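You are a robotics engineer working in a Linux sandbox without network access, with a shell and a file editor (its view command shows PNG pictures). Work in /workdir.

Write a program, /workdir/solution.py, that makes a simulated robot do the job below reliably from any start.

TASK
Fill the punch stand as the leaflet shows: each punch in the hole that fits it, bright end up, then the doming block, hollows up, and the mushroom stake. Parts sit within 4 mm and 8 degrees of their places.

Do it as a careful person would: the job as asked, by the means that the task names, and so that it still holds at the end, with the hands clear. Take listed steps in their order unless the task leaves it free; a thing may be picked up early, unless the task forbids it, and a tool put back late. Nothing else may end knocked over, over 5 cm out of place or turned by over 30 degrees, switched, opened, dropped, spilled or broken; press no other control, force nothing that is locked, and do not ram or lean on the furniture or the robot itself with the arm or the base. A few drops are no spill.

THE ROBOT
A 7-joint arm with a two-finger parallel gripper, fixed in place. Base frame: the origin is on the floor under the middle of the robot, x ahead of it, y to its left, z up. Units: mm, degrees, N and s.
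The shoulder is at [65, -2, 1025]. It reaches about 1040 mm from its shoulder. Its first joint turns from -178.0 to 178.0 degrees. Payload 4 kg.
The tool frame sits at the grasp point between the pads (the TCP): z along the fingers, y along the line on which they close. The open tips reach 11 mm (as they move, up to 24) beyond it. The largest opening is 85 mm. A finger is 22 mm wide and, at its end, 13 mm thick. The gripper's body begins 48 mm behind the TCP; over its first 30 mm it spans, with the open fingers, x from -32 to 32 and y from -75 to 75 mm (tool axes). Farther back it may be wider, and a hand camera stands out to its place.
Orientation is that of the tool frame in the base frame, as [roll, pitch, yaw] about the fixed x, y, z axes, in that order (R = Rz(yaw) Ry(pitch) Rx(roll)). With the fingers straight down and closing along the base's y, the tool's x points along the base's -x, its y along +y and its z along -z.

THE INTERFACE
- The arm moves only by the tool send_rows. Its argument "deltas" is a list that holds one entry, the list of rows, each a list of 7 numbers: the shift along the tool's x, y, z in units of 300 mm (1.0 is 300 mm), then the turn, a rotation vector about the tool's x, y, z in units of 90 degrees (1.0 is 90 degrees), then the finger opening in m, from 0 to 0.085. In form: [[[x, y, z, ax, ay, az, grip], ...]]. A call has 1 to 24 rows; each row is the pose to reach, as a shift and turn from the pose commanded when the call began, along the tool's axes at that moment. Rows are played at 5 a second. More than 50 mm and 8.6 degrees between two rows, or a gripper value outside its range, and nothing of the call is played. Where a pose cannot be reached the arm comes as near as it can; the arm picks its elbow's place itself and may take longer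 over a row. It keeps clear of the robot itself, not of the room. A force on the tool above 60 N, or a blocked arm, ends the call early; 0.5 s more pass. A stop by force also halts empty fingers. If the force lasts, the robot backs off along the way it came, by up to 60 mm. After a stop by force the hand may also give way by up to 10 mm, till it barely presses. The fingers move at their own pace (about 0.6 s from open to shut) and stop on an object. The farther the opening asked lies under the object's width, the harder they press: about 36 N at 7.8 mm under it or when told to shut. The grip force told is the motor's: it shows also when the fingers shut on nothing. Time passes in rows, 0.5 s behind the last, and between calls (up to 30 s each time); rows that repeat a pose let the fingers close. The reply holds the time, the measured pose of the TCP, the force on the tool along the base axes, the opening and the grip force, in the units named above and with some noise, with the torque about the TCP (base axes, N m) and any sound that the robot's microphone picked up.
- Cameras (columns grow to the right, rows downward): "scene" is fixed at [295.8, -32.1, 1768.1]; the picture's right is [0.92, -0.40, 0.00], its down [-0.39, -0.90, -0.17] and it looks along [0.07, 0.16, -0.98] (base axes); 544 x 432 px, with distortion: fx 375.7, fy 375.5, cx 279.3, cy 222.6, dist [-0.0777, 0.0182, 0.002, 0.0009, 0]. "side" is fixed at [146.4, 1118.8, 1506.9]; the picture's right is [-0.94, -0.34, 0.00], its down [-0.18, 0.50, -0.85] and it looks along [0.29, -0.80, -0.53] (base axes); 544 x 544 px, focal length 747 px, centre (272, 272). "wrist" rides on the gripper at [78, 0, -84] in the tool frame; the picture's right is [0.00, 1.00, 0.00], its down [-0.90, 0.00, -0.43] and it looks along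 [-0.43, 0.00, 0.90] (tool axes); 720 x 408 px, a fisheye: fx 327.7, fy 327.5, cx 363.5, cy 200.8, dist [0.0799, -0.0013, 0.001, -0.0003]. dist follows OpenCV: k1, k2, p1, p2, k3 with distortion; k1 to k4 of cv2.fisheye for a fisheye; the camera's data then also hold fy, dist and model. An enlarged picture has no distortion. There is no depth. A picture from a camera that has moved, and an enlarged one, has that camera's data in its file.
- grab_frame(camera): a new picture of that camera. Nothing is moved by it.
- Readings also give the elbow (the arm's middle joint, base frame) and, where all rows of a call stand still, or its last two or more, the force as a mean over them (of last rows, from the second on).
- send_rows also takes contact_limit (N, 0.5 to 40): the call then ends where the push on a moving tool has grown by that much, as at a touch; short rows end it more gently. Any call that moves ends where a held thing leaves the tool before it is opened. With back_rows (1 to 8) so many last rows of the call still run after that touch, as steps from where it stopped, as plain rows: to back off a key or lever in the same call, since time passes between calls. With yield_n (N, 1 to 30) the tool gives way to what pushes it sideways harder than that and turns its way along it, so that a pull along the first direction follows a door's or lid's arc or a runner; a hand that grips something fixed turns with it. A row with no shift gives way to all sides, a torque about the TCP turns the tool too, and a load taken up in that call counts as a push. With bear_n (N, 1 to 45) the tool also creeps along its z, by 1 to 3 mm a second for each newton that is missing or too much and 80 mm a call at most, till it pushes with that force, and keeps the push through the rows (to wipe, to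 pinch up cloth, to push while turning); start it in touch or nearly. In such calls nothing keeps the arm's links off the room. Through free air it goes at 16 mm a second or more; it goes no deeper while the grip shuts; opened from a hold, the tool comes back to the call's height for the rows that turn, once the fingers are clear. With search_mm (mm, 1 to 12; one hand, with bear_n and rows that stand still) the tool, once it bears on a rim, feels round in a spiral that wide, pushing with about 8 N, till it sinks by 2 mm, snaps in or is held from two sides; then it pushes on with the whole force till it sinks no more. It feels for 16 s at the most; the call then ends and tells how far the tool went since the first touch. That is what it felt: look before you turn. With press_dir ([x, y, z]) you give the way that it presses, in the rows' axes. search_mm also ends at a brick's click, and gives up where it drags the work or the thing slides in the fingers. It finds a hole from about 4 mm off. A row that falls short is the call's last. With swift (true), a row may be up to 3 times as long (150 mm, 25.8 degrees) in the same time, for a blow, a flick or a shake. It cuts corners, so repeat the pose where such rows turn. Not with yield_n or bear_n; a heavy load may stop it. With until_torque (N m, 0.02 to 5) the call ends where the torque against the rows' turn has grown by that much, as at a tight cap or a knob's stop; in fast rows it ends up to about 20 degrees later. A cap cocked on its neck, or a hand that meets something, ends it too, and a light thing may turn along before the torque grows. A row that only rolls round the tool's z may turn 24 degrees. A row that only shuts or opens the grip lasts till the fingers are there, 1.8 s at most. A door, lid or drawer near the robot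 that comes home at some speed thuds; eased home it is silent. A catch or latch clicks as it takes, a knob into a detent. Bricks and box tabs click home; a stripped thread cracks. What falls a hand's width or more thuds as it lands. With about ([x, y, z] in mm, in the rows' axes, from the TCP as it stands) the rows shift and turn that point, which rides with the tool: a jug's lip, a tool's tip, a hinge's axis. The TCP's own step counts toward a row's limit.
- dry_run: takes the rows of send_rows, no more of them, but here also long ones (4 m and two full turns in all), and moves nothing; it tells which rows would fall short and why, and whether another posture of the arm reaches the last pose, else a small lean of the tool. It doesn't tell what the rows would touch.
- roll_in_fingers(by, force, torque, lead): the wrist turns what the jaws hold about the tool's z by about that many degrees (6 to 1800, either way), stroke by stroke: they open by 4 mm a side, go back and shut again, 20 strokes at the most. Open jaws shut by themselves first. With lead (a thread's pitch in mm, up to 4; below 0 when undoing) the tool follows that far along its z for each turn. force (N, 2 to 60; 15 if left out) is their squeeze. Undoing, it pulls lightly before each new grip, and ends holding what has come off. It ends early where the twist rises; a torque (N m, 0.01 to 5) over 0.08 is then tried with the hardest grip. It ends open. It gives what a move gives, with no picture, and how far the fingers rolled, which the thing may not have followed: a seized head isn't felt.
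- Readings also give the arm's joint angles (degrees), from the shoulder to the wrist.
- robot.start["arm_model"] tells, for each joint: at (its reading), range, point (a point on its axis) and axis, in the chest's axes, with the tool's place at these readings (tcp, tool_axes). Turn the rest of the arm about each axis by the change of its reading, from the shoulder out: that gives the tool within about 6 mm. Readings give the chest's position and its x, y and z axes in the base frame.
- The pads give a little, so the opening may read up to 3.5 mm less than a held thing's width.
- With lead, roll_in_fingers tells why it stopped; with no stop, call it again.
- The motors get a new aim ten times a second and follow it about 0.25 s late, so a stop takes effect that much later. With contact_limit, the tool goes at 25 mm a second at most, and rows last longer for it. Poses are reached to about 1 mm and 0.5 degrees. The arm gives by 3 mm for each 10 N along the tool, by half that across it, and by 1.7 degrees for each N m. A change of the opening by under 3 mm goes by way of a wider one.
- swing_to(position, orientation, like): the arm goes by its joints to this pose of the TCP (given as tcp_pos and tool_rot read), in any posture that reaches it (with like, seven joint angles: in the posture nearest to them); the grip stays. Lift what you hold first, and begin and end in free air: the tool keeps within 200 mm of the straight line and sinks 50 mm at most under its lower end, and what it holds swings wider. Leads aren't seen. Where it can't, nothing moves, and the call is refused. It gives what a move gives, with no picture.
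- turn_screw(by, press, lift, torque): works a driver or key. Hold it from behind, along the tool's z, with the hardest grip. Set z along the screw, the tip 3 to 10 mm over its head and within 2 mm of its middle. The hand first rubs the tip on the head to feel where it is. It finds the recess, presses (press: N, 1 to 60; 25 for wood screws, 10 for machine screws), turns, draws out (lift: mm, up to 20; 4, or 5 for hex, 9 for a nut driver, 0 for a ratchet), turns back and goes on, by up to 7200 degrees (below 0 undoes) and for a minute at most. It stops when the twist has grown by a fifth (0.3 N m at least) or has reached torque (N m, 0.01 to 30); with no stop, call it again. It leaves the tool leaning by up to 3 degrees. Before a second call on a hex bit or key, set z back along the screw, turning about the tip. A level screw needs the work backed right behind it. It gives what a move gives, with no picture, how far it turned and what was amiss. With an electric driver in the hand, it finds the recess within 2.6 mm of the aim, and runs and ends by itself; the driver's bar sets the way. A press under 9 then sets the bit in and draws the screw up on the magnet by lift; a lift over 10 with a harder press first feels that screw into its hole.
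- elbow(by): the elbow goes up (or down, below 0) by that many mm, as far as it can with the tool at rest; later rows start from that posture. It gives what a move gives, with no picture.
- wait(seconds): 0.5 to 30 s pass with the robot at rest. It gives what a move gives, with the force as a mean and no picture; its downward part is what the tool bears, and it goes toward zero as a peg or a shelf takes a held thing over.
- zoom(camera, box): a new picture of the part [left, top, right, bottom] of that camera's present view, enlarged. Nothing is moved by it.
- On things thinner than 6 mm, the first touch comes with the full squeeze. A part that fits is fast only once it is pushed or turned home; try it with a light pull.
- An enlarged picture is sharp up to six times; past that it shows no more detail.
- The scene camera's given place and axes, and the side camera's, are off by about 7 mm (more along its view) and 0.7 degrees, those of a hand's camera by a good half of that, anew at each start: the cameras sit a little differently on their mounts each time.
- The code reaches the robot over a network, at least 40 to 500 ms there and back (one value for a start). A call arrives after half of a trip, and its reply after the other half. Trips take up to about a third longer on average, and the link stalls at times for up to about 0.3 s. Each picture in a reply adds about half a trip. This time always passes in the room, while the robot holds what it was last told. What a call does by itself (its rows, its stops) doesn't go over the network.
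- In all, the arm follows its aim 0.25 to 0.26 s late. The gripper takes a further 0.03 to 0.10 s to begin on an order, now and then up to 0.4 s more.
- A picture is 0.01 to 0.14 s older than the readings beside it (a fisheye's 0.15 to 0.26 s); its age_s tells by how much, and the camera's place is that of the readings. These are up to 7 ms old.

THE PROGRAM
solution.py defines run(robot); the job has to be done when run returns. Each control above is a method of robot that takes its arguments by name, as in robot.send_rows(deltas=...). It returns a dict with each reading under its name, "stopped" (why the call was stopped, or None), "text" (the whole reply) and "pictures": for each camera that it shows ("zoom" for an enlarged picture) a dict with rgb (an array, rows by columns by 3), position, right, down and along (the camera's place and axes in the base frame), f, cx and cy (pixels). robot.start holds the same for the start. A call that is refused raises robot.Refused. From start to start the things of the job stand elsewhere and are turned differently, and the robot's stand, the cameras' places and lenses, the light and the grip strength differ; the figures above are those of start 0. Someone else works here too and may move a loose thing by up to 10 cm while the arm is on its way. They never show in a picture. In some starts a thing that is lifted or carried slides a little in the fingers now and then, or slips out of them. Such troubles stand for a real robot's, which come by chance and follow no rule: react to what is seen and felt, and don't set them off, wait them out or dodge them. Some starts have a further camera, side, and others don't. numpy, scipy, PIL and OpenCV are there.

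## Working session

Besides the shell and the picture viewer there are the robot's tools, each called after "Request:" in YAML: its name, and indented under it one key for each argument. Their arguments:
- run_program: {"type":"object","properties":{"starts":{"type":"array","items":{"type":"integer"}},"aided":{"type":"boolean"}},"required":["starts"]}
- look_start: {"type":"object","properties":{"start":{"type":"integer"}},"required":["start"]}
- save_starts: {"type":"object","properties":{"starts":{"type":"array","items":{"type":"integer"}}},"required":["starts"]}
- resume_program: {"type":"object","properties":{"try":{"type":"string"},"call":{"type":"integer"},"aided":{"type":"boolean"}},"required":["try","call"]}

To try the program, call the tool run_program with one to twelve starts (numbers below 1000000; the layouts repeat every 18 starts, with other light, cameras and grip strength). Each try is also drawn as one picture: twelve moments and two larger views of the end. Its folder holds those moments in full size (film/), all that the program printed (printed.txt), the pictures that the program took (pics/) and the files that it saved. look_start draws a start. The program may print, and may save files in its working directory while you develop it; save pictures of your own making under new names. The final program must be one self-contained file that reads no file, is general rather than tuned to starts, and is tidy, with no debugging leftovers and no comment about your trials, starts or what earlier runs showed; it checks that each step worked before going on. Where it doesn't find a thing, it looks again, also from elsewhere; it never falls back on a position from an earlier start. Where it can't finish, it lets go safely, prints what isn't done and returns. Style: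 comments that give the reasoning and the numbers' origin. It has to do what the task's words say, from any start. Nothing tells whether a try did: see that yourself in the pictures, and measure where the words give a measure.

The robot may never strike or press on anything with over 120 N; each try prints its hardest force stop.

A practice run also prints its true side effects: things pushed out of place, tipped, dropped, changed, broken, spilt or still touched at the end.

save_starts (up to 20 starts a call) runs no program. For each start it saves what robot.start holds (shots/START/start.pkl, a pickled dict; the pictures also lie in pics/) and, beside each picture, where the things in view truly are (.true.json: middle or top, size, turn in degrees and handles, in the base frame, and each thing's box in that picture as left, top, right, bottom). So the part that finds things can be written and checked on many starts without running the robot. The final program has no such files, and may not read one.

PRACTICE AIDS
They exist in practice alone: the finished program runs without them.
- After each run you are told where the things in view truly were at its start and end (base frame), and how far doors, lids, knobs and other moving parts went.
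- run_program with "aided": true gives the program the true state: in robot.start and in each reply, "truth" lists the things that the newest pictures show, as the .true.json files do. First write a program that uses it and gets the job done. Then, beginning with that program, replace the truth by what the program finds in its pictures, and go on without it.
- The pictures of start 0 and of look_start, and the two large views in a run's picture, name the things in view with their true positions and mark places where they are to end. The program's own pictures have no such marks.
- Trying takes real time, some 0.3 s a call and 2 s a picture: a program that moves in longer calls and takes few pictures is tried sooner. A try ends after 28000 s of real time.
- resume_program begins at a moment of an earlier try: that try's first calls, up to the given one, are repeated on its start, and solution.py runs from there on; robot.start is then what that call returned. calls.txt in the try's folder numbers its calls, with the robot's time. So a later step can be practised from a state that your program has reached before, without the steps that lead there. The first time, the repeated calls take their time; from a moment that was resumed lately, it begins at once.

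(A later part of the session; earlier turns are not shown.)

```bash
cd /workdir && cat src/f_sight.py src/g_eyes.py
```

```text
# ---------------------------------------------------------------- pictures

# A fitted pose.  `quality` is the mean strength, 0 to 1, of the edges found on the shape's
# lines; `score` adds them up, so that of two shapes the one that explains more edges wins;
# `support` is the sum of the strengths in the view that has least of them.
Match = namedtuple('Match', 'score quality support pose mount')


class View:
    """An enlarged picture, which has no distortion, and the camera's pose."""

    def __init__(self, picture, mount=np.eye(4)):
        self.told = shift(*picture['position'])
        self.told[:3, :3] = Rotation.from_matrix(np.c_[picture['right'], picture['down'], picture['along']]).as_matrix()
        self.camera = self.told @ mount
        self.focal, self.centre = picture['f'], np.array([picture['cx'], picture['cy']])
        self.image = cv2.GaussianBlur(picture['rgb'].astype(np.float32), (0, 0), 0.8)
        self.visible = np.pad(np.ones(np.subtract(self.image.shape[:2], 8), np.float32), 4)
        # Ratios of colours hardly change between light and shade.
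        red, green, blue = cv2.split(np.log(cv2.GaussianBlur(self.image, (0, 0), 1.2) + 8))
        self.redness, self.yellowness = red - green, green - blue

    def hide(self, solids):
        """Mark what lies behind these convex point sets."""
        for points in solids:
            hull = cv2.convexHull(self.project(points).astype(np.int32))
            cv2.fillConvexPoly(self.visible, hull, 0)
            cv2.polylines(self.visible, [hull], True, 0, 7)

    def project(self, points):
        local = (points - self.camera[:3, 3]) @ self.camera[:3, :3]
        return self.centre + self.focal * local[..., :2] / np.maximum(local[..., 2:], 10)

    def sample(self, image, pixels):
        """The image's values at an array of rows of pixels; 0 outside it."""
        return cv2.remap(image, pixels.astype(np.float32), None, cv2.INTER_LINEAR)

    def sees(self, points):
        return self.sample(self.visible, self.project(points)[None])[0] > 0.5

    def contour(self, shape, pose, spacing=1.5):
        """Points of the shape's outline and marks that show here, and their normals in the picture."""
        hulls, points, normals = [], [], []
        for solid in shape.solids:
            pixels = self.project(carry(pose, solid))
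            order = cv2.convexHull(pixels.astype(np.float32), returnPoints=False)[:, 0]
            sides = np.roll(pixels[order], -1, 0) - pixels[order]
            lengths = np.maximum(norm(sides, axis=1), 1e-6)
            hulls.append((solid[order], pixels[order], lengths, sides[:, ::-1] * [1, -1] / lengths[:, None]))
        step = spacing * self.focal / norm(pose[:3, 3] - self.camera[:3, 3])
        for hull in hulls:
            corners, _, lengths, outward = hull
            ends = np.cumsum(lengths)
            places = np.arange(step / 2, min(ends[-1], 500 * step), step)
            i = np.searchsorted(ends, places)
            back = ((ends[i] - places) / lengths[i])[:, None]
            along = back * corners[i] + (1 - back) * np.roll(corners, -1, 0)[i]
            beyond = self.project(carry(pose, along)) + 1.5 * outward[i]
            free = np.ones(len(i), bool)
            for other in hulls:
                if other is not hull:
                    free &= (beyond @ other[3].T - (other[1] * other[3]).sum(1)).max(1) > 0
            points.append(along[free])
            normals.append(outward[i][free])
        for line, facing in shape.marks:
            ray = self.camera[:3, 3] - carry(pose, line[0])
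            if ray @ pose[:3, :3] @ facing > 0.2 * norm(ray):
                tangents = np.gradient(self.project(carry(pose, line)), axis=0)
                points.append(line)
                normals.append(tangents[:, ::-1] * [1, -1] / np.maximum(norm(tangents, axis=1), 1e-6)[:, None])
        return np.vstack(points), np.vstack(normals)

    def edges(self, pixels, normals, reach):
        """How many pixels along each normal the best edge within `reach` lies, and its strength."""
        steps = np.arange(-np.ceil(reach) - 2, np.ceil(reach) + 2.1, 0.5)
        across = pixels[:, None] + steps[:, None] * normals[:, None]
        tangents = normals[:, None, ::-1] * [1, -1]
        profiles = sum(self.sample(self.image, across + k * tangents) for k in (-2, 0, 2)) / 3
        slope = 2 * norm(gaussian_filter1d(profiles, 1.6, axis=1, order=1), axis=2)
        # A step counts against the brightness around it; grain and wood figure stay near 0.02.
        contrast = slope / (profiles.mean(2) + 50)
        peaks = (slope >= np.roll(slope, 1, 1)) & (slope > np.roll(slope, -1, 1)) & (np.abs(steps) <= reach)
        strength = peaks * contrast ** 2 / (contrast ** 2 + 0.035 ** 2)
        best = np.clip((strength * contrast ** 0.25 * np.exp(-(steps / reach) ** 2 / 2)).argmax(1), 1, len(steps) - 2)
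        rows = np.arange(len(best))
        left, middle, right = (slope[rows, best + k] for k in (-1, 0, 1))
        finer = 0.25 * (left - right) / np.minimum(left - 2 * middle + right, -1e-6)
        return steps[best] + np.clip(finer, -0.5, 0.5), strength[rows, best]

    def measure(self, shape, pose, reach, screens):
        """For each visible point of the contour: the point, the direction in which it would have to move,
        both in the camera's frame, how many mm its edge lies that way, and the edge's strength."""
        points, normals = self.contour(shape, pose)
        points = carry(pose, points)
        keep = self.sees(points) if len(points) else np.zeros(0, bool)
        if screens is not None:
            keep &= ~screens.hides(points, self.camera[:3, 3])
        if not keep.any():
            return np.empty((0, 3)), np.empty((0, 3)), np.empty(0), np.empty(0)
        points, normals = points[keep], normals[keep]
        local = carry(inv(self.camera), points)
        scale = np.maximum(local[:, 2], 10) / self.focal
        offset, strength = self.edges(self.project(points), normals, np.clip(reach / np.median(scale), 1.5, 60))
        return local, np.c_[normals, -(normals * local[:, :2]).sum(1) / local[:, 2]], offset * scale, strength

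    def from_above(self, image, middle, extent, cell):
        """The image as a map of the level plane through `middle`; x grows with the column, y with the row."""
        ticks = np.arange(-extent, extent, cell)
        places = middle + np.stack([*np.meshgrid(ticks, ticks), np.zeros((len(ticks), len(ticks)))], 2)
        return self.sample(image * self.visible, self.project(places)), places


def fit(shape, pose, views, reach, leeway, screens=None, frame=None, calibrate=False):
    """Move the shape onto the edges in the views, which are sought ever nearer, from `reach` mm down.

    `leeway` is how far it is likely to be off, along and about the axes of `frame`.  `screens`
    are the obstacles that may hide some of it.  With `calibrate`, the camera's mount is fitted too.
    """
    frame = pose @ shift(z=shape.length / 2) if frame is None else frame
    start, change, mount = inv(frame) @ pose, np.zeros(12), np.eye(4)
    prior = 1 / np.square([*leeway, *np.array([5, 5, 5, 0.7, 0.7, 0.7]) * (1 if calibrate else 1e-5)])
    for radius in np.geomspace(reach, 0.7, int(np.log(reach) * 2) + 4):
        rows, offsets, strengths = [], [], []
        for view in views:
            local, push, offset, strength = view.measure(shape, pose, radius, screens)
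            to_frame = inv(frame) @ view.camera
            way = push @ to_frame[:3, :3].T
            rows.append(np.c_[way, np.radians(np.cross(carry(to_frame, local) - change[:3], way)),
                              -push, -np.radians(np.cross(local, push))])
            offsets.append(offset)
            strengths.append(strength)
        rows, offsets, strengths = (np.concatenate(v) for v in (rows, offsets, strengths))
        step = np.zeros(12)
        for scale in radius * np.array([1, 0.5, 0.3, 0.3]):
            # Neighbouring points share their errors, so each counts as good to 0.7 mm only.
            weights = strengths / (1 + ((offsets - rows @ step) / scale) ** 2) / 0.7 ** 2
            step = np.linalg.solve(rows.T * weights @ rows + np.diag(prior), rows.T * weights @ offsets - prior * change)
        change += step
        pose = frame @ shift(*change[:3]) @ turn(*change[3:6]) @ start
        if calibrate:
            mount = shift(*change[6:9]) @ turn(*change[9:])
            for view in views:
                view.camera = view.told @ mount
    found = [view.measure(shape, pose, 0.55, screens) for view in views]
    strengths = np.concatenate([one[3] for one in found])
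    # Edges across a flat punch count threefold: its long ones would also match a rail, or itself end for end.
    ways = np.vstack([one[1] @ view.camera[:3, :3].T for one, view in zip(found, views)])
    weights = 1 + 2 * isinstance(shape, FlatPunch) * (ways @ pose[:3, 2] / norm(ways, axis=1)) ** 2
    quality = weights @ strengths / max(weights.sum(), 30)
    return Match(weights @ (strengths - 0.4), quality, min(one[3].sum() for one in found), pose, mount)


def matches(chart, places, outlines, border, count, spread=6):
    """Where, and how turned, convex outlines best cover high values of the chart, with low ones on a border round them.

    Gives up to `count` of (contrast, place, turns); the turns are those that fit about equally well.
    """
    cell = places[0, 1, 0] - places[0, 0, 0]
    half = int((max(norm(o[:, :2], axis=1).max() for o in outlines) + border) / cell) + 2
    angles, scores = np.arange(0, 360, spread), []
    for angle in angles:
        inside = np.zeros((2 * half + 1, 2 * half + 1), np.uint8)
        for outline in outlines:
            corners = (carry(turn(z=angle), outline)[:, :2] / cell + half) * 16
            cv2.fillConvexPoly(inside, cv2.convexHull(corners.astype(np.int32)), 1, shift=4)
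        around = (cv2.distanceTransform(1 - inside, cv2.DIST_L2, 3) < border / cell) & (inside == 0)
        kernel = inside / inside.sum() - around / around.sum()
        scores.append(cv2.filter2D(chart, -1, kernel.astype(np.float32), borderType=cv2.BORDER_CONSTANT))
    scores, found = np.array(scores), []
    best = scores.max(0)
    for _ in range(count):
        at = np.unravel_index(best.argmax(), best.shape)
        by_angle = scores[:, at[0], at[1]]
        quarters = (by_angle.argmax() + np.arange(4) * len(angles) // 4) % len(angles)
        found.append((best[at], places[at], angles[quarters[by_angle[quarters] >= min(best[at] * 0.7, best[at])]]))
        best[norm(places - places[at], axis=2) < 4 * border] = -1
    return found


# ---------------------------------------------------------------- finding things

# Qualities.  The right shape in the right place has 0.8 to 0.9 and a wrong one under 0.65; but bright steel
# that mirrors the wood round it has weak edges, so less is asked of a part that is just where it is expected.
GOOD_FIT, FAIR_FIT = 0.7, 0.58


class Eyes:
    """Takes the pictures, and keeps the planner's places of things up to date."""

    def __init__(self, arm, planner):
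        self.arm, self.planner = arm, planner
        self.mount = np.eye(4)      # the wrist camera's true pose in the frame that it is said to have
        self.plain = 0.0            # yellowness of mat and wood; steel has 0.2 less, brass 0.5 more
        holes = [part.hole for part in planner.parts]
        self.stand = Fixture([centred(*STAND_SIZE[:2], 0)] + [centred(*h[2:], 0) + [*h[:2], 0] for h in holes if len(h) == 4],
                             [ring(h[2] / 2, 0, 20) + [*h[:2], 0] for h in holes if len(h) == 3])
        self.board = Fixture([centred(*MAT_SIZE, 0)] + [oblong(a[0], b[0], a[1], b[1], b[2]) for a, b in RAILS])

    def picture(self, camera, box):
        return self.arm.robot.zoom(camera=camera, box=[int(edge) for edge in box])['pictures']['zoom']

    def snap(self, target, radius):
        """A wrist picture of what lies within `radius` of the target, from where the arm rests."""
        self.arm.call('wait', seconds=0.5)      # a picture is up to 0.26 s old
        lens, tool = self.arm.robot.start['pictures']['wrist'], self.arm.pose
        ray = carry(inv(tool @ CAMERA), target)
        # In a fisheye picture, distances from the centre go with the angle from its axis.
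        middle = [lens['cx'], lens['cy']] + lens['f'] * ray[:2] / norm(ray) / np.sinc(np.arccos(ray[2] / norm(ray)) / np.pi)
        half, size = lens['f'] * np.arctan(radius / norm(ray)), lens['rgb'].shape[1::-1]
        middle = np.clip(middle, 20, np.subtract(size, 20))
        view = View(self.picture('wrist', np.clip([*middle - half, *middle + half], 0, size * 2)), self.mount)
        view.hide(carry(tool, np.vstack(solid)) for solid in finger_solids(self.arm.width))
        view.target, view.radius = target, radius
        return view

    def look(self, target, radius, tilt=0, yaws=None, earlier=None):
        self.arm.travel(self.planner.vantage(target, 200 + 0.75 * radius, tilt, yaws, self.arm.posture, earlier))
        if self.arm.part is None and self.arm.opening < FULL_OPENING:
            self.arm.grip(FULL_OPENING)
        return self.snap(target, radius)

    # ---- the board and the stand

    def glimpse_board(self):
        """The board's rough pose from the scene camera: a green oblong, its x away from the robot."""
        height, width = self.arm.robot.start['pictures']['scene']['rgb'].shape[:2]
        view = View(self.picture('scene', (0, 0, width, height)))
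        chart, places = view.from_above(np.clip(-view.redness / 0.35 - 0.3, 0, 1), np.array([200, 0, BOARD_TOP]), 1100, 8)
        # The template is the mat without the stand's footprint.
        mat = [oblong(-179, 179, 120, 364, 0), oblong(-179, 179, -364, -120, 0),
               oblong(-179, -115, -120, 120, 0), oblong(65, 179, -120, 120, 0)]
        _, place, angles = matches(chart, places, mat, 30, 1, 3)[0]
        board = shift(*place) @ turn(z=angles[0])
        return board if board[:3, 0] @ (place - self.planner.arm.shoulder) > 0 else board @ turn(z=180)

    def find_stand(self):
        """The stand's pose, and the wide view that shows it: an oblong of wood on the green, with its holes."""
        board = self.planner.board
        for x, y, tilt in ((0, 0, 0), (0, 0, 20), (-80, 220, 0), (-80, -220, 0), (-120, 0, 0)):
            view = self.look(carry(board, np.array([x, y, 15])), 240, tilt)
            chart, places = view.from_above(np.clip(view.redness / 0.4, -0.5, 0.5), view.target + [0, 0, 30], 320, 4)
            fits = [fit(self.stand, shift(*place) @ turn(z=angle), [view], 12, (20, 20, 10, 0.05, 0.05, 5))
                    for _, place, angles in matches(chart, places, [centred(*STAND_SIZE[:2], 0)], 20, 2, 3)
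                    for angle in angles]
            best = max(fits, key=lambda match: match.score)
            if best.quality > FAIR_FIT and best.support > 150:
                return best.pose, view
        raise Setback('the stand cannot be found')

    def survey_bench(self):
        """Find the stand and the board, and fit the camera's mount; gives the wide views that were taken."""
        planner = self.planner
        planner.board = self.glimpse_board()
        planner.stand, first = self.find_stand()
        self.plain = np.median(first.from_above(first.yellowness, planner.stand[:3, 3], 80, 2)[0])
        # Views from several sides tell the camera's offset, those from far apart how it is turned.
        yaw = heading(planner.stand[:3, 0])
        near = [self.look(planner.stand[:3, 3], 150, 30, [yaw + way]) for way in (90, 0, -90)]
        wide = [self.look(carry(planner.stand, np.array([25, y, -30])), 240) for y in (-240, 240)] + [first]
        match = fit(self.stand, planner.stand, near + wide, 30, (10, 10, 10, 0.05, 0.05, 3), calibrate=True)
        if min(fit(self.stand, match.pose, [view], 1, [0.01] * 6).quality for view in near) < FAIR_FIT:
            raise Setback('the views of the stand do not agree')
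        self.mount, planner.stand = match.mount, match.pose
        # The stand belongs 25 before the board's middle; if it has been moved, the scene camera's guess is nearer.
        under = planner.stand @ shift(25, 0, -STAND_SIZE[2])
        glimpsed = shift(*planner.board[:2, 3], under[2, 3]) @ turn(z=heading(planner.board[:3, 0]))
        planner.board = max((fit(self.board, guess, wide, reach, (reach, reach, 0.01, 0.01, 0.01, 2))
                             for guess, reach in ((under, 2.5), (glimpsed, 20))), key=lambda match: match.score).pose
        return wide

    def stand_is_in_place(self, view):
        match = fit(self.stand, self.planner.stand, [view], 2, (1, 1, 0.1, 0.01, 0.01, 0.3), self.planner.screens())
        return match.quality > 0.45

    def follow_stand(self):
        """Find the stand anew; what is seated in it has moved with it."""
        old, (pose, view) = self.planner.stand, self.find_stand()
        views = [view, self.look(pose[:3, 3], 150, 30)]
        seated = [part for part in self.planner.parts if self.planner.is_seated(part)]
        self.planner.stand = fit(self.stand, pose, views, 4, (5, 5, 0.5, 0.05, 0.05, 2)).pose
        for part in seated:
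            part.pose = self.planner.stand @ inv(old) @ part.pose

    # ---- loose parts

    def metal(self, part, view):
        """How much each pixel looks like the part; brass may also glare as white as steel."""
        steel = np.clip((self.plain - view.yellowness) / 0.15 - 0.3, 0, 1)
        brass = np.clip((view.yellowness - self.plain) / 0.25 - 0.5, 0, 1)
        return (steel if part.colour == 'steel' else np.maximum(brass, 0.7 * steel)).astype(np.float32)

    def candidates(self, part, view, count, ways=None):
        """(contrast, pose) for what looks like the part from above, taken to lie on the mat or on the stand."""
        found, stand = [], self.planner.stand
        for lying, level in product(part.lying[:ways], (self.planner.board, stand)):
            lying = lying @ shift(z=-part.length / 2)
            outlines = [carry(lying, solid) for solid in part.solids]
            top, bottom = (extreme(np.vstack(outlines)[:, 2]) for extreme in (max, min))
            middle = np.array([*view.target[:2], level[2, 3] + top - bottom])
            chart, places = view.from_above(self.metal(part, view), middle, 1.4 * view.radius, view.radius / 80)
            if level is stand:
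                chart *= (np.abs(carry(inv(stand), places)[..., :2]) < np.divide(STAND_SIZE[:2], 2) + 30).all(2)
            if chart.max() > 0.5:
                found += [(contrast, shift(*place) @ shift(z=-top) @ turn(z=angle) @ lying)
                          for contrast, place, angles in matches(chart, places, outlines, 6, count)
                          for angle in angles if contrast > 0.2]
        return found

    def triangulate(self, part, pose, views):
        """Slide a candidate along the first view's ray, and tip it, until it covers metal in all views."""
        middle = part.middle(pose)
        ray = views[0].camera[:3, 3] - middle
        tips = (0, -7, 7, -14, 14, -22, 22, -30, 30, -40, 40) if isinstance(part, Punch) else (0,)
        tipped = [shift(*middle) @ turn(*np.cross(pose[:3, 2], [0, 0, tip])) @ shift(*-middle) @ pose @ shift(z=along)
                  for tip in tips for along in ((0, -5, 5) if abs(tip) > 20 else (0,))]
        poses = np.array([shift(*ray * rise / ray[2]) @ one for one in tipped for rise in range(-18, 55, 3)])
        scores = 0
        for view in views:
            points, normals = view.contour(part, pose, 3)
            outward = normals @ view.camera[:3, :2].T @ pose[:3, :3]
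            metal = self.metal(part, view) * view.visible
            for offset in (-2, 2):
                probes = (points + offset * outward) @ poses[:, :3, :3].transpose(0, 2, 1) + poses[:, None, :3, 3]
                scores = scores - offset * view.sample(metal, view.project(probes)).mean(1)
        return poses[scores.argmax()]

    def sightings(self, part, views):
        """Fits of the part that are good enough to be true."""
        screens, found = self.planner.screens(part), []
        for guess, reach in product(self.planner.likely_poses(part), (1.5, 4)):
            if views[0].sees(part.middle(guess)[None])[0]:
                match = fit(part, guess, views, reach, [reach] * 6, screens)
                # Where the pictures cannot tell two poses apart, the expected one wins.
                if match.quality > FAIR_FIT and part.is_near(match.pose, guess, 3.5, 5):
                    found.append(match._replace(score=match.score + 15))
                elif match.quality > GOOD_FIT:
                    found.append(match)
        others = []
        if not any(match.quality > 0.78 and match.support > 20 for match in found):
            others = [fit(part, guess, views, 4, (5, 5, 5, 6, 6, 9), screens)
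                      for _, pose in self.candidates(part, views[0], 3)
                      for guess in (pose, self.triangulate(part, pose, views))]
        # The best fits may still have it end for end, or a quarter turn off.
        others += [fit(part, pose, views, reach, (3, 3, 3, 3, 3, 3), screens)
                   for match in sorted(found + others, key=lambda match: -match.score)[:2]
                   for pose in part.look_alikes(match.pose) + [match.pose] for reach in (1.5, 3)]
        return [match for match in found + [m for m in others if m.quality > GOOD_FIT] if match.score > 35]

    def recognise(self, views, wanted):
        """Find those of the wanted parts that the views show, and set their places."""
        planner, found = self.planner, []
        fits = [(match, part) for part in wanted for match in self.sightings(part, views)]
        for match, part in sorted(fits, key=lambda pair: -pair[0].score):
            taken = [p.middle(p.pose) for p in planner.parts if p in found or p.sure and p is not part]
            if part not in found and all(norm(part.middle(match.pose) - place) > 10 for place in taken):
                # Outside its hole, it is only sure if both views show it well; a whole punch scores over 100.
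                part.pose = part.upright(match.pose)
                part.sure = match.support > 20 and match.score > 65 or planner.is_seat(part, match.pose)
                found.append(part)
        return found

    def inspect(self, target, wanted, radius=120, yaws=None):
        """Look at a place from above and from the side; gives the wanted parts that are there."""
        above = self.look(target, radius)
        return self.recognise([above, self.look(target, radius, 35, yaws, above.camera[:3, 3])], wanted)

    def find(self, part, hints=()):
        """Look for the part at the hints, then where it was last, then all over the bench (twice at the most)."""
        board, part.sure = self.planner.board, False
        likely = list(hints) + ([] if part.pose is None else [part.middle(part.pose)]) or [board[:3, 3]]
        spots = [*product((-90, 100), range(-450, 451, 180)), *product([-240], (-360, -180, 180, 360))]
        everywhere = [carry(board, np.array([x, y, 0])) for x, y in spots if part.misses < 2]
        done = []
        for target in likely + sorted(everywhere, key=lambda place: norm(place[:2] - likely[0][:2])):
            if any(norm(target[:2] - place) < 50 for place in done):
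                continue
            wanted = [other for other in self.planner.parts if not other.sure]
            if part in self.inspect(np.array([*target[:2], board[2, 3] + 25]), wanted, 140 if done else 120):
                # If it showed only at the edge of a view, or half hidden: go right over it, and look from its sides.
                for yaw in (90, -90):
                    if not part.sure:
                        self.inspect(part.middle(part.pose), [part], 100, [heading(part.pose[:3, 2]) + yaw])
                if part.sure:
                    return
            done.append(target[:2])
        part.misses += 1
        raise Setback('it cannot be found')

    def confirm(self, part, leniency=1):
        """Whether a picture from where the hand is shows the part as it is thought to lie."""
        view, screens = self.snap(part.middle(part.pose), 62), self.planner.screens(part)
        return any(match.quality > GOOD_FIT / leniency and part.is_near(match.pose, part.pose, 2.5 * leniency, 4 * leniency)
                   for match in (fit(part, part.pose, [view], reach, [reach / 2] * 6, screens) for reach in (1.5, 3)))

    def measure_grasp(self, view):
        """The grasp as it is now.  Between the pads a part can slide along the tool's x and z, and swing about y."""
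        part, grasp, pads = self.arm.part, self.arm.grasp, self.arm.pose @ shift(z=fingertip(self.arm.width) - 9)
        screens = self.planner.screens(part)
        # Most likely it sits as it was gripped; that fit gets a head start, as the hole's edges lie close behind it.
        best = fit(part, part.pose, [view], 1.5, (1, 0.5, 1, 0.7, 1, 1), screens, pads)
        best = best._replace(score=best.score + 8)
        for x, z, swing in product((0, -5, 5), (0, -5, 5, 10), (0, -10, 10, -22, 22, -36, 36)) if best.quality < 0.8 else ():
            guess = pads @ shift(x, 0, z) @ turn(y=swing) @ inv(pads) @ part.pose
            rough = fit(part, guess, [view], 4, (3, 0.5, 3, 0.7, 5, 1.5), screens, pads)
            best = max(best, rough, key=lambda match: match.score)
        # Seen end on, a slim punch shows too little; it is then taken to sit as it was gripped.
        return grasp._replace(pose=inv(best.pose) @ self.arm.pose) if best.quality > FAIR_FIT else grasp
```

```bash
cd /workdir && cat src/h_job.py dev/trace.py dev/ev.py dev/sub.py dev/p0.py dev/p6.py
```

```text
# ---------------------------------------------------------------- the job

TRIES = 10      # carries for one part in one round; a plain one takes one or two


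class Job:
    def __init__(self, robot):
        self.parts = parts_in_order()
        self.planner = Planner(Kinematics(robot.start), self.parts)
        self.arm = Arm(robot, self.planner)
        self.eyes = Eyes(self.arm, self.planner)

    def survey(self):
        """Find the bench and all the parts, so that none of them is in the way unseen."""
        planner, eyes = self.planner, self.eyes
        wide = eyes.survey_bench()
        yaw = heading(planner.board[:3, 0])
        for x, y in RACKS[::-1]:
            wanted = [part for part in self.parts if isinstance(part, Punch) and not part.sure]
            for part in eyes.inspect(carry(planner.board, np.array([x, y, 20])), wanted, yaws=[yaw + 90, yaw - 90]):
                place = carry(inv(planner.board), part.middle(part.pose))
                if norm(place[:2] - [x, y]) < 90 and abs(part.pose[:3, 2] @ planner.board[:3, 0]) > 0.99:
                    part.notch = shift(x, place[1], NOTCH_HEIGHT)
        for part in self.parts:
            if part.pose is None:
                seen = sorted((pair for view in wide for pair in eyes.candidates(part, view, 2, 1)), key=lambda c: -c[0])
                hints = [part.middle(pose) for pose in planner.likely_poses(part)[3:] + [pose for _, pose in seen]]
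                self.attempt(eyes.find, part, hints)

    def pick(self, part, leg):
        """Grip the part and lift it free."""
        arm, grasp = self.arm, leg.grasp
        pick = part.pose @ grasp.pose
        arm.grip(grasp.width + GAP)
        arm.travel(leg.before)
        arm.settle(pick @ shift(z=-STAND_OFF), 2.5)
        # It may have been moved meanwhile.  After a failure it has been measured anew, and a poor view will do.
        if not self.eyes.confirm(part, 1.6 if any(part.failures.values()) else 1):
            raise Setback('it does not seem to lie as it did')
        arm.settle(pick @ shift(z=-22))
        arm.move(pick, step=4)
        if not arm.is_at(pick, 4, 3):
            raise Setback('the fingers met something')
        arm.grip(0)
        # The pads give by up to 3.5 mm.
        if not -3.5 < arm.width - grasp.width < 2.5:
            raise Setback('the fingers did not get hold of it')
        # The pads have centred the part between them; along them it stays as it lay.
        offset, swivel = difference(pick, arm.pose)
        arm.part, arm.grasp = part, grasp._replace(pose=grasp.pose @ shift(offset[0], 0, offset[2]) @ turn(y=swivel[1]))
        top = shift(z=self.planner.lift(part, part.pose)) @ arm.pose
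        arm.move(top, limit=30)
        if not arm.is_at(top, 5, 3):
            arm.move(pick)
            arm.part = None
            raise Setback('it does not come free')

    def aim(self, part, leg):
        """Bring the part over its goal and measure it in the fingers; gives the leg as it has to be now."""
        arm, planner, eyes = self.arm, self.planner, self.eyes
        followed = False
        for _ in range(5):
            arm.travel(leg.over)
            view = eyes.snap(part.middle(part.pose), 75)
            arm.grasp = eyes.measure_grasp(view)
            part.pose = arm.pose @ inv(arm.grasp.pose)
            if leg.seated and not followed and not eyes.stand_is_in_place(view):
                eyes.follow_stand()
                followed = True
            else:
                offset, swivel = difference(leg.grasp.pose, arm.grasp.pose)
                short = planner.shortfall(part, arm.grasp, leg.goal, leg.seated, planner.obstacles(part))
                if short is not None and norm(offset) < 8 and norm(swivel) < 6:
                    return leg._replace(short=short)
            leg = planner.plan(part, arm.posture, arm.grasp, leg.seated)
        raise Setback('it keeps shifting in the fingers')

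    def lower(self, part, leg):
        """Lower the part by touch; gives whether it has gone far enough to be let go."""
        arm, place = self.arm, leg.goal @ self.arm.grasp.pose
        hover = shift(z=self.planner.lift(part, leg.goal)) @ place
        end = shift(z=leg.short or -2) @ place
        enough = place[2, 3] + (part.depth / 2 + 1.5 if leg.seated else 6)
        arm.settle(hover)
        arm.move(end, step=3, limit=8)
        if leg.seated and arm.pose[2, 3] > enough and arm.pose[2, 3] < place[2, 3] + part.depth + 8:
            # It stands on the rim: feel round for the hole.
            arm.move(arm.pose, rest=3, limit=None, bear_n=9, search_mm=5, press_dir=(-arm.pose[2, :3]).tolist())
        if arm.pose[2, 3] <= enough:
            return True
        arm.move(shift(z=hover[2, 3] - arm.pose[2, 3]) @ arm.pose, limit=30)
        return False

    def put(self, part, leg):
        """Take the held part to its goal and let go; if it will not go in, lay it down for a new grip."""
        for attempt in range(5):
            leg = self.aim(part, leg)
            if self.lower(part, leg):
                self.let_go()
                part.pose = leg.goal
                part.sure = leg.seated and self.eyes.confirm(part)
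                return
            leg = self.planner.plan(part, self.arm.posture, self.arm.grasp, leg.seated and attempt < 2)
        raise Setback('it does not go down into its place')

    def let_go(self):
        """Open a little, and back out along the fingers."""
        arm = self.arm
        arm.grip(arm.opening or (arm.width if arm.part is None else arm.grasp.width) + GAP)
        arm.move(arm.pose @ shift(z=-STAND_OFF))

    def lay_down(self, part):
        self.put(part, self.planner.plan(part, self.arm.posture, self.arm.grasp, direct=False))

    def set_down(self, part):
        """The last resort with a held part: straight down until it touches something."""
        lowest = carry(part.pose, part.points)[:, 2].min()
        self.arm.move(shift(z=self.planner.board[2, 3] - 20 - lowest) @ self.arm.pose, limit=6)

    def recover(self, part):
        """After a setback: be rid of the part if it is still held, and get the hand into free air."""
        arm, top = self.arm, self.planner.board[2, 3]
        if arm.part is None or not self.attempt(self.lay_down, part):
            if arm.part is not None:
                self.attempt(self.set_down, part)
            self.let_go()
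        lowest = carry(arm.pose, self.planner.hand(arm.opening))[:, 2].min()
        if lowest < top + 70:
            arm.move(shift(z=top + 70 - lowest) @ arm.pose)

    def convey(self, part, leg):
        """Carry out one leg; if that goes wrong, gives hints where the part may be now."""
        source, part.sure, hints = part.pose, False, []
        try:
            self.pick(part, leg)
            self.put(part, leg)
            return hints
        except Slip as why:
            print(f'{part.name}: {why}')
            # It is likely to lie under the hand, or back where it came from.
            hints, part.pose = [part.middle(part.pose)], source
        except Setback as why:
            print(f'{part.name}: {why}')
            part.failures[leg.grasp.family] += 1
        self.recover(part)
        return hints

    def make_room(self, part):
        """Take away a neighbour of a part that has fallen where the fingers cannot get at it."""
        for other in self.planner.blockers(part):
            try:
                leg = self.planner.plan(other, self.arm.posture, direct=False)
            except Setback:
                continue
            self.eyes.find(other, self.convey(other, leg))
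            part.sure = False
            return
        raise Setback('the arm cannot take it anywhere from where it is')

    def seat(self, part):
        """Carry the part, by way of rests if need be, until it is seen in its seat."""
        hints = []
        for _ in range(TRIES):
            if not part.sure:
                self.eyes.find(part, hints)
            if self.planner.is_seated(part):
                return
            try:
                leg = self.planner.plan(part, self.arm.posture)
            except Setback:
                self.make_room(part)
            else:
                hints = self.convey(part, leg)

    def check(self, parts):
        """Look over the stand once more: a later carry may have upset what was seated."""
        seated = [part for part in parts if self.planner.is_seated(part)]
        for part in seated:
            part.sure = False
        self.attempt(self.eyes.inspect, carry(self.planner.stand, np.array([0, 0, 25])), seated, 150)
        for part in seated:
            if not part.sure:
                self.attempt(self.eyes.find, part)

    def attempt(self, step, subject, *arguments):
        """Run a step of the job; gives whether it worked, and prints why not."""
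        try:
            step(subject, *arguments)
            return True
        except Setback as why:
            print(f'{subject.name}: {why}' if isinstance(subject, Part) else why)
            return False

    def work(self):
        self.survey()
        # The punches come first; the block and the stake only follow once those have been checked.
        for group in ([part for part in self.parts if isinstance(part, Punch)], self.parts):
            for _ in range(3):
                for part in group:
                    self.attempt(self.seat, part)
                self.check(group)
                if all(self.planner.is_seated(part) for part in group):
                    break


def run(robot):
    job = Job(robot)
    try:
        job.work()
    except Setback as why:
        print(f'Stopped: {why}')
    missing = [part.name for part in job.parts if not job.planner.is_seated(part)]
    print('Not in place: ' + ', '.join(missing) if missing else 'The stand is filled.')


# ---- development only: tracing
import pickle, time, traceback, functools
np.set_printoptions(precision=1, suppress=True, linewidth=200)
LOG = []; TRUTH = {}; JOB = []
def P(*a): print('%6.1f' % JOB[0].arm.reading['t'], *a)
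def wrap(cls, name):
    def deco(f):
        old = getattr(cls, name)
        setattr(cls, name, lambda self, *a, **k: f(old, self, *a, **k))
    return deco
def terr(p):
    t = TRUTH.get(p.name)
    return '' if t is None or p.pose is None else f"err {p.middle(p.pose) - t['centre']} tilt {t['tilt']} yaw {t['yaw']}"
def desc(p):
    B = JOB[0].planner.board
    if p.pose is None: return 'nowhere'
    return f"at {p.middle(p.pose)} board {carry(inv(B), p.middle(p.pose))} axis {B[:3,:3].T @ p.pose[:3,2]} sure {p.sure} {terr(p)}"
@wrap(Job, '__init__')
def _(old, self, robot): old(self, robot); JOB.append(self)
@wrap(Eyes, 'picture')
def _(old, self, camera, box):
    r = self.arm.robot.zoom(camera=camera, box=[int(e) for e in box]); p = r['pictures']['zoom']
    for t in r.get('truth') or []: TRUTH[t['name']] = t
    q = dict(p); q['png'] = cv2.imencode('.jpg', q.pop('rgb'), [cv2.IMWRITE_JPEG_QUALITY, 97, cv2.IMWRITE_JPEG_SAMPLING_FACTOR, cv2.IMWRITE_JPEG_SAMPLING_FACTOR_444])[1]
    pl = self.planner; stack = [f.name for f in traceback.extract_stack() if f.name not in ('_', '<lambda>')]
    LOG.append(dict(tag=[n for n in stack if n not in ('snap', 'look', 'picture')][-1], t=self.arm.reading['t'], pic=q, tool=self.arm.pose, width=self.arm.width, truth=r.get('truth'), poses=[x.pose for x in pl.parts],
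        sure=[x.sure for x in pl.parts], notches=[x.notch for x in pl.parts], stand=pl.stand, board=pl.board, mount=self.mount, plain=self.plain, posture=self.arm.posture,
        k=pl.parts.index(self.arm.part) if self.arm.part else '', grasp=tuple(self.arm.grasp) if self.arm.part else None))
    return p
@wrap(Eyes, 'snap')
def _(old, self, target, radius):
    v = old(self, target, radius); LOG[-1].update(target=target, radius=radius); return v
LAST = []
_fit = fit
def fit(shape, *a, **k):
    m = _fit(shape, *a, **k); LAST.append((shape, m)); return m
@wrap(Eyes, 'survey_bench')
def _(old, self):
    LAST.clear()
    try: return old(self)
    finally: P('bench', self.planner.stand[:3, 3] if self.planner.stand is not None else None, 'mount', *difference(np.eye(4), self.mount), 'q', [round(float(m.quality), 2) for s, m in LAST], 'board', *(difference(self.planner.stand, self.planner.board) if self.planner.stand is not None else ()))
@wrap(Eyes, 'recognise')
def _(old, self, views, wanted):
    LAST.clear(); t = time.process_time(); found = old(self, views, wanted)
    P('recognise #%d' % (len(LOG) - 2), views[0].target, len(LAST), 'fits', round(time.process_time() - t), 's')
    for p in wanted:
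        ms = sorted([m for s, m in LAST if s is p], key=lambda m: -m.score)
        if p in found or p.pose is not None: print('         ', p.name[:12], [(round(m.score), round(float(m.quality), 2), round(m.support)) for m in ms[:2]], desc(p) if p in found else 'NOT FOUND')
    return found
@wrap(Eyes, 'confirm')
def _(old, self, part, *a):
    LAST.clear(); r = old(self, part, *a); m = LAST[-1][1]; h = shift(z=part.length / 2)
    P('  confirm #%d' % (len(LOG) - 1), 'ok' if r else 'NO', round(float(m.quality), 2), round(m.score), *difference(part.pose @ h, m.pose @ h), terr(part)); return r
@wrap(Eyes, 'stand_is_in_place')
def _(old, self, view):
    r = old(self, view); m = LAST[-1][1]; P('  stand', 'ok' if r else 'NO', round(float(m.quality), 2), round(m.support), difference(self.planner.stand, m.pose)[0]); return r
@wrap(Eyes, 'measure_grasp')
def _(old, self, view):
    LAST.clear(); g = old(self, view); part = self.arm.part; before = terr(part); keep = part.pose; part.pose = self.arm.pose @ inv(g.pose)
    P('  grasp #%d' % (len(LOG) - 1), len(LAST), 'q0 %.2f best %.2f' % (LAST[0][1].quality, max(m.quality for s, m in LAST)), *difference(self.arm.grasp.pose, g.pose), 'w', self.arm.width, before[:22], '->', terr(part)); part.pose = keep
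    return g
@wrap(Planner, 'plan')
def _(old, self, part, now, held=None, direct=True):
    t = time.process_time(); leg = old(self, part, now, held, direct); g = leg.grasp
    P('PLAN' if not held else 'REPLAN', part.name, 'seat' if leg.seated else 'REST', g.family, 'tip', (inv(turn(z=g.family[0])) @ g.pose @ shift(z=fingertip(g.width)))[[0, 2], 3], 'cost %.1f' % g.cost, 'short', leg.short, leg.before.round(), leg.over.round(), round(time.process_time() - t), 's')
    return leg
@wrap(Arm, 'call')
def _(old, self, control, **k):
    t0 = self.reading['t']
    try: r = old(self, control, **k)
    except Setback as e:
        P('  !', type(e).__name__, control, e, 'since', t0, self.reading['tcp_pos'], self.posture.round(), np.round(k.get('like', [])), k.get('position', '')); raise
    if r or 'search_mm' in k: P('  stop', control, str(r)[:110], self.reading['tcp_pos'], 'F', self.reading['force'], self.reading['text'][-250:].replace('\n', ' | ') if 'search_mm' in k else '')
    if 'like' in k and np.abs(self.posture - k['like']).max() > 12: P('  posture off', self.posture.round(), np.round(k['like']))
    if 'sound' in self.reading['text']: P('  sound', [l for l in self.reading['text'].split('\n') if 'sound' in l])
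    return r
@wrap(Job, 'pick')
def _(old, self, part, leg):
    old(self, part, leg); P('  lifted w', self.arm.width, 'of', leg.grasp.width, *difference(leg.grasp.pose, self.arm.grasp.pose))
@wrap(Job, 'lower')
def _(old, self, part, leg):
    r = old(self, part, leg); P('  lowered', r, 'short', leg.short, 'left', (part.pose - leg.goal)[:3, 3], 'F', self.arm.reading['force']); return r
_run = run
def run(robot):
    try: _run(robot)
    except BaseException: print(traceback.format_exc())
    finally:
        job = JOB[0]
        try:
            job.eyes.picture('scene', (0, 0, 544, 432))
            for p in job.parts:
                t = TRUTH.get(p.name)
                if t: print('FINAL', p.name, (np.array(t['centre']) - p.middle(p.seats(job.planner.stand)[0])), 'tilt', t['tilt'], 'yaw', round((t['yaw'] + 90 - heading(job.planner.stand[:3, 0]) + 180) % 360 - 180))
        except Exception as e: print(e)
        P('end, cpu', round(time.process_time())); pickle.dump(LOG, open('log.pkl', 'wb'))
import sys,re,glob
for d in sys.argv[1:]:
  for f in sorted(glob.glob(f'runs/{d}*/printed.txt')):
    L=open(f).read().split('\n'); print('==',f.split('/')[1],L[-2][:40] if len(L)>1 else '', 'plans',sum('PLAN' in l for l in L))
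    for l in L:
        if l.startswith('FINAL'):
            v=[float(x) for x in re.findall(r'-?\d+\.?\d*',l)]
            if max(map(abs,v[:3]))>2.2 or v[3]>3 or (abs((v[4]+90)%180-90)>4 and 'doming p' not in l) or ('block' in l and abs(v[4])>4): print('  ',l)
        elif re.search(r'^[A-Za-z]|!|NOT F| NO |REPLAN|lowered False|Error|posture off|sound|search|bear|felt',l) or (' stop ' in l and 'as much as was asked' not in l): print('  ',l[:190])
def sub(f,a,b,n=1):
    s=open(f).read(); assert s.count(a)>=1,(f,a); assert n!=1 or s.count(a)==1,(f,a,s.count(a)); open(f,'w').write(s.replace(a,b))
A,B,C,D,M,F,G,H=['src/'+n+'.py' for n in 'a_geometry b_parts c_arm d_plan e_motion f_sight g_eyes h_job'.split()]
import pickle,time,sys,json,glob
for f in sorted(glob.glob('src/[a-h]_*.py')): exec(compile(open(f).read(),f,'exec'))
exec(open('dev/truth.py').read())
sys.path.insert(0,'dev'); from mont import mont
np.set_printoptions(precision=1,suppress=True,linewidth=170)
class FA: pass
def load(run): return pickle.load(open(f'runs/{run}/log.pkl','rb'))
def view_of(e):
    p=dict(e['pic']); p['rgb']=cv2.imdecode(p['png'],1); v=View(p,e['mount'])
    v.hide(carry(e['tool'],np.vstack(s)) for s in finger_solids(e['width']))
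    v.target,v.radius=e['target'],e['radius']
    return v
def state(e,start=0):
    st=pickle.load(open(f'shots/{start%18}/start.pkl','rb'))
    parts=parts_in_order(); P=Planner(Kinematics(st),parts); P.stand,P.board=e['stand'],e['board']
    for p,a,b,c in zip(parts,e['poses'],e['sure'],e['notches']): p.pose,p.sure,p.notch=a,b,c
    arm=FA(); arm.pose=e['tool']; arm.width=e['width']; arm.posture=e['posture']; arm.part=None
    if e['k']!='': arm.part=parts[e['k']]; arm.grasp=Grasp(*e['grasp'])
    E=Eyes(arm,P); E.mount,E.plain=e['mount'],e['plain']
    return parts,P,E
def draw(v,items,reach=0.55):
    im=np.ascontiguousarray(v.image[...,::-1].clip(0,255).astype(np.uint8))
    for shape,pose,*b in items:
        local,_,off,s=v.measure(shape,pose,reach,b[0] if b else None)
        for p,x in zip(v.project(carry(v.camera,local)),s):
            cv2.circle(im,(int(p[0]*16),int(p[1]*16)),24,(0,int(255*x),int(255*(1-x))),-1,cv2.LINE_AA,4)
    return im
exec(open('dev/p0.py').read())
ims=[];names=[]
for a in sys.argv[1:]:
    run,i=a.split(':'); i=int(i); L=load(run if '_' in run else '010_start'+run)
    e=L[i]; parts,P,E=state(e); part=E.arm.part; v=view_of(e); sc=P.screens(part)
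    pads=E.arm.pose@shift(z=fingertip(E.arm.width)-9)
    m0=fit(part,part.pose,[v],1.5,(1,0.5,1,0.7,1,1),sc,pads)
    g=E.measure_grasp(v); pose=E.arm.pose@inv(g.pose)
    print(a,round(m0.score),round(m0.quality,2),difference(part.pose,m0.pose),difference(part.pose,pose))
    ims+=[draw(v,[(part,m0.pose,sc)])[80:640,160:560],draw(v,[(part,pose,sc)])[80:640,160:560]]; names+=[f'{a} first',f'best']
cv2.imwrite('v/a.png',mont(ims,6,330,names))
```

```bash
cd /workdir && grep -n -A12 'recognise #60\|recognise #66' runs/010_start37/printed.txt | cut -c1-220; sed -n '/recognise #66/,$p' runs/010_start37/printed.txt | tail -n +12 | cut -c1-200 | head -50
```

```text
121:1072.5 recognise #60 [526.9 202.2 815.2] 320 fits 31 s
122-          tiny doming  [(65, 0.89, 43), (65, 0.89, 43)] at [573.6 287.  806.7] board [22.1 84.4 61.5] axis [-0.  0.  1.] sure True err [-0.4  0.   0.7] tilt 0 yaw -117.0
123-          small doming [(59, 0.83, 37), (59, 0.83, 37)] at [571.9 234.5 808.3] board [20.2 31.9 63.1] axis [0.1 0.  1. ] sure True err [-2.1 -0.5  0.3] tilt 0 yaw -21.0
124-          medium domin [(63, 0.83, 42), (63, 0.83, 42)] at [570.7 177.2 810.5] board [ 18.8 -25.4  65.3] axis [ 0.1 -0.   1. ] sure True err [-2.3  0.2  0.5] tilt 0 yaw 22.0
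125-          big doming p [(75, 0.83, 60), (75, 0.83, 60)] at [574.2 116.7 813.5] board [ 22.  -85.8  68.2] axis [-0.  0.  1.] sure True err [ 0.2 -0.3  0.5] tilt 0 yaw -41.0
126-          narrow liner [(64, 0.81, 40), (59, 0.79, 34)] at [527.4 292.5 805.8] board [-24.1  90.1  60.6] axis [-0.  0.  1.] sure True err [-0.6 -0.5 -0.2] tilt 0 yaw -89.0
127-          wide liner [(55, 0.8, 33), (51, 0.77, 33)] at [527.3 242.8 808.1] board [-24.4  40.4  62.9] axis [-0.  0.  1.] sure True err [ 0.3 -0.2 -0.9] tilt 0 yaw -90.0
128-          slim planish [(59, 0.86, 29), (59, 0.85, 29)] at [527.9 187.2 806.9] board [-23.9 -15.3  61.6] axis [-0.  0.  1.] sure True err [-0.1 -0.8  0.9] tilt 0 yaw -90.0
129-          broad planis [(63, 0.76, 51), (63, 0.76, 51)] at [528.2 126.5 809.3] board [-23.8 -75.9  64. ] axis [-0.  0.  1.] sure True err [ 0.2 -0.5  0.3] tilt 0 yaw -90.0
130-          doming block [(161, 0.83, 151), (161, 0.83, 151)] at [476.7 254.8 792.7] board [-74.9  52.6  47.5] axis [ 0. -0.  1.] sure True err [-0.3 -0.2 -0.3] tilt 0 yaw -90.0
131-          mushroom sta [(48, 0.6, 64), (48, 0.6, 64)] at [477.9 147.4 805.9] board [-74.1 -54.8  60.6] axis [ 0. -0.  1.] sure True err [-0.1 -0.6 -0.1] tilt 0 yaw -90.0
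132-1072.5 PLAN slim planisher REST (90, 24, True, False) tip [-0.  40.5] cost 1.2 short 4.0 [36. 47. -2. 72. 22. 77. 44.] [  73.   66.   -5.   84.   92.   66. -146.] 6 s
133-1113.8   confirm #62 ok 0.89 41 [-0.2 -0.2 -0.3] [ 0.2 -0.4  0.3] err [-0.1 -0.8  0.9] tilt 0 yaw -90.0
--
139:1201.3 recognise #66 [570.7 177.2 770.2] 12 fits 1 s
140-          medium domin [(70, 0.87, 59), (70, 0.87, 59)] at [573.  177.5 810.7] board [ 21.1 -25.1  65.5] axis [ 0. -0.  1.] sure True err [0.  0.5 0.7] tilt 0 yaw 22.0
141-1201.3 PLAN slim planisher seat (270, 24, True, False) tip [-0.  32.5] cost 1.0 short 10.0 [  77.   65.   -7.   86.   89.   69. -147.] [32. 47. -4. 77. 24. 73. 44.] 2 s
142-1217.0   confirm #68 ok 0.81 61 [ 0.3 -0.4  0.6] [ 0.  -0.1 -0.1] err [ 0.1 -0.1  0.9] tilt 90 yaw 0.0
143-1229.3   lifted w 6.7 of 7 [-0.1  0.  -0.3] [-0.  -0.1 -0. ]
144-1250.0   grasp #69 1 q0 0.91 best 0.91 [ 0.4 -0.5  0.1] [-0.1 -0.1  0. ] w 6.7 err [-0.6  0.6  0.3] t -> err [-0.1  0.3  0.5] tilt 0 yaw -90.0
145-1250.0   stand ok 0.92 52 [ 0.3  0.6 -0. ]
146-1253.5   lowered True short 10.0 left [ 1.   0.7 10.2] F [-0.1, -1.0, -1.2]
147-1259.8   confirm #70 ok 0.93 45 [ 0.6  0.1 -0. ] [-0.1  0.1 -0.1] err [-1.1 -0.4  0.7] tilt 0 yaw -90.0
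148-1282.7 recognise #71 [526.9 202.2 815.2] 314 fits 26 s
149-          tiny doming  [(60, 0.9, 39), (60, 0.9, 39)] at [573.8 288.  805.7] board [22.3 85.5 60.6] axis [-0. -0.  1.] sure True err [-0.2  1.  -0.3] tilt 0 yaw -117.0
150-          small doming [(47, 0.8, 29), (46, 0.8, 29)] at [574.6 233.6 807.7] board [22.9 31.  62.5] axis [-0.  0.  1.] sure True err [ 0.6 -1.4 -0.3] tilt 0 yaw -21.0
151-          medium domin [(47, 0.8, 39), (47, 0.8, 39)] at [573.5 177.3 809.4] board [ 21.6 -25.3  64.2] axis [-0.  0.  1.] sure True err [ 0.5  0.3 -0.6] tilt 0 yaw 22.0
          small doming [(47, 0.8, 29), (46, 0.8, 29)] at [574.6 233.6 807.7] board [22.9 31.  62.5] axis [-0.  0.  1.] sure True err [ 0.6 -1.4 -0.3] tilt 0 yaw -21.0
          medium domin [(47, 0.8, 39), (47, 0.8, 39)] at [573.5 177.3 809.4] board [ 21.6 -25.3  64.2] axis [-0.  0.  1.] sure True err [ 0.5  0.3 -0.6] tilt 0 yaw 22.0
          big doming p [(56, 0.79, 52), (56, 0.79, 52)] at [574.1 117.  812.5] board [ 22.  -85.5  67.3] axis [-0. -0.  1.] sure True err [ 0.1  0.  -0.5] tilt 0 yaw -41.0
          narrow liner [(52, 0.79, 36), (52, 0.79, 36)] at [527.5 293.3 806.1] board [-24.   90.9  60.9] axis [-0.  0.  1.] sure True err [-0.5  0.3  0.1] tilt 0 yaw -89.0
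          wide liner [(65, 0.9, 31), (65, 0.9, 31)] at [527.  243.7 808.4] board [-24.7  41.3  63.2] axis [ 0. -0.  1.] sure True err [-0.   0.7 -0.6] tilt 0 yaw -90.0
          slim planish [(52, 0.87, 30), (52, 0.87, 30)] at [527.1 188.3 805.5] board [-24.7 -14.1  60.3] axis [ 0. -0.  1.] sure True err [-0.9  0.3 -0.5] tilt 0 yaw -90.0
          broad planis [(63, 0.83, 52), (63, 0.83, 52)] at [528.  127.  807.7] board [-24.1 -75.4  62.4] axis [ 0. -0.  1.] sure True err [-0.   0.  -1.3] tilt 0 yaw -90.0
          doming block [(180, 0.89, 158), (179, 0.89, 156)] at [476.8 255.4 792. ] board [-74.8  53.2  46.7] axis [-0. -0.  1.] sure True err [-0.2  0.4 -1. ] tilt 0 yaw -90.0
          mushroom sta [(73, 0.72, 79), (72, 0.71, 78)] at [479.  147.4 805.4] board [-73.  -54.8  60.1] axis [-0.  0.  1.] sure True err [ 1.  -0.6 -0.6] tilt 0 yaw -90.0
The stand is filled.
FINAL tiny doming punch [ 0.  -0.5 -0.6] tilt 0 yaw -27
FINAL small doming punch [ 0.   0.8 -0.2] tilt 0 yaw 69
FINAL medium doming punch [-1.  -0.1 -0.2] tilt 0 yaw 112
FINAL big doming punch [-0.   0.2 -0.2] tilt 0 yaw 49
FINAL narrow liner [ 1.2  0.5 -0.7] tilt 0 yaw 1
FINAL wide liner [ 0.2  1.  -0.2] tilt 0 yaw 0
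FINAL slim planisher [ 1.1  0.4 -0.7] tilt 0 yaw 0
FINAL broad planisher [ 1.1  0.1 -0.3] tilt 0 yaw 0
FINAL doming block [-0.   0.6  0. ] tilt 0 yaw 0
FINAL mushroom stake [ 0.9  1.  -0.5] tilt 0 yaw 0
1282.7 end, cpu 319
```

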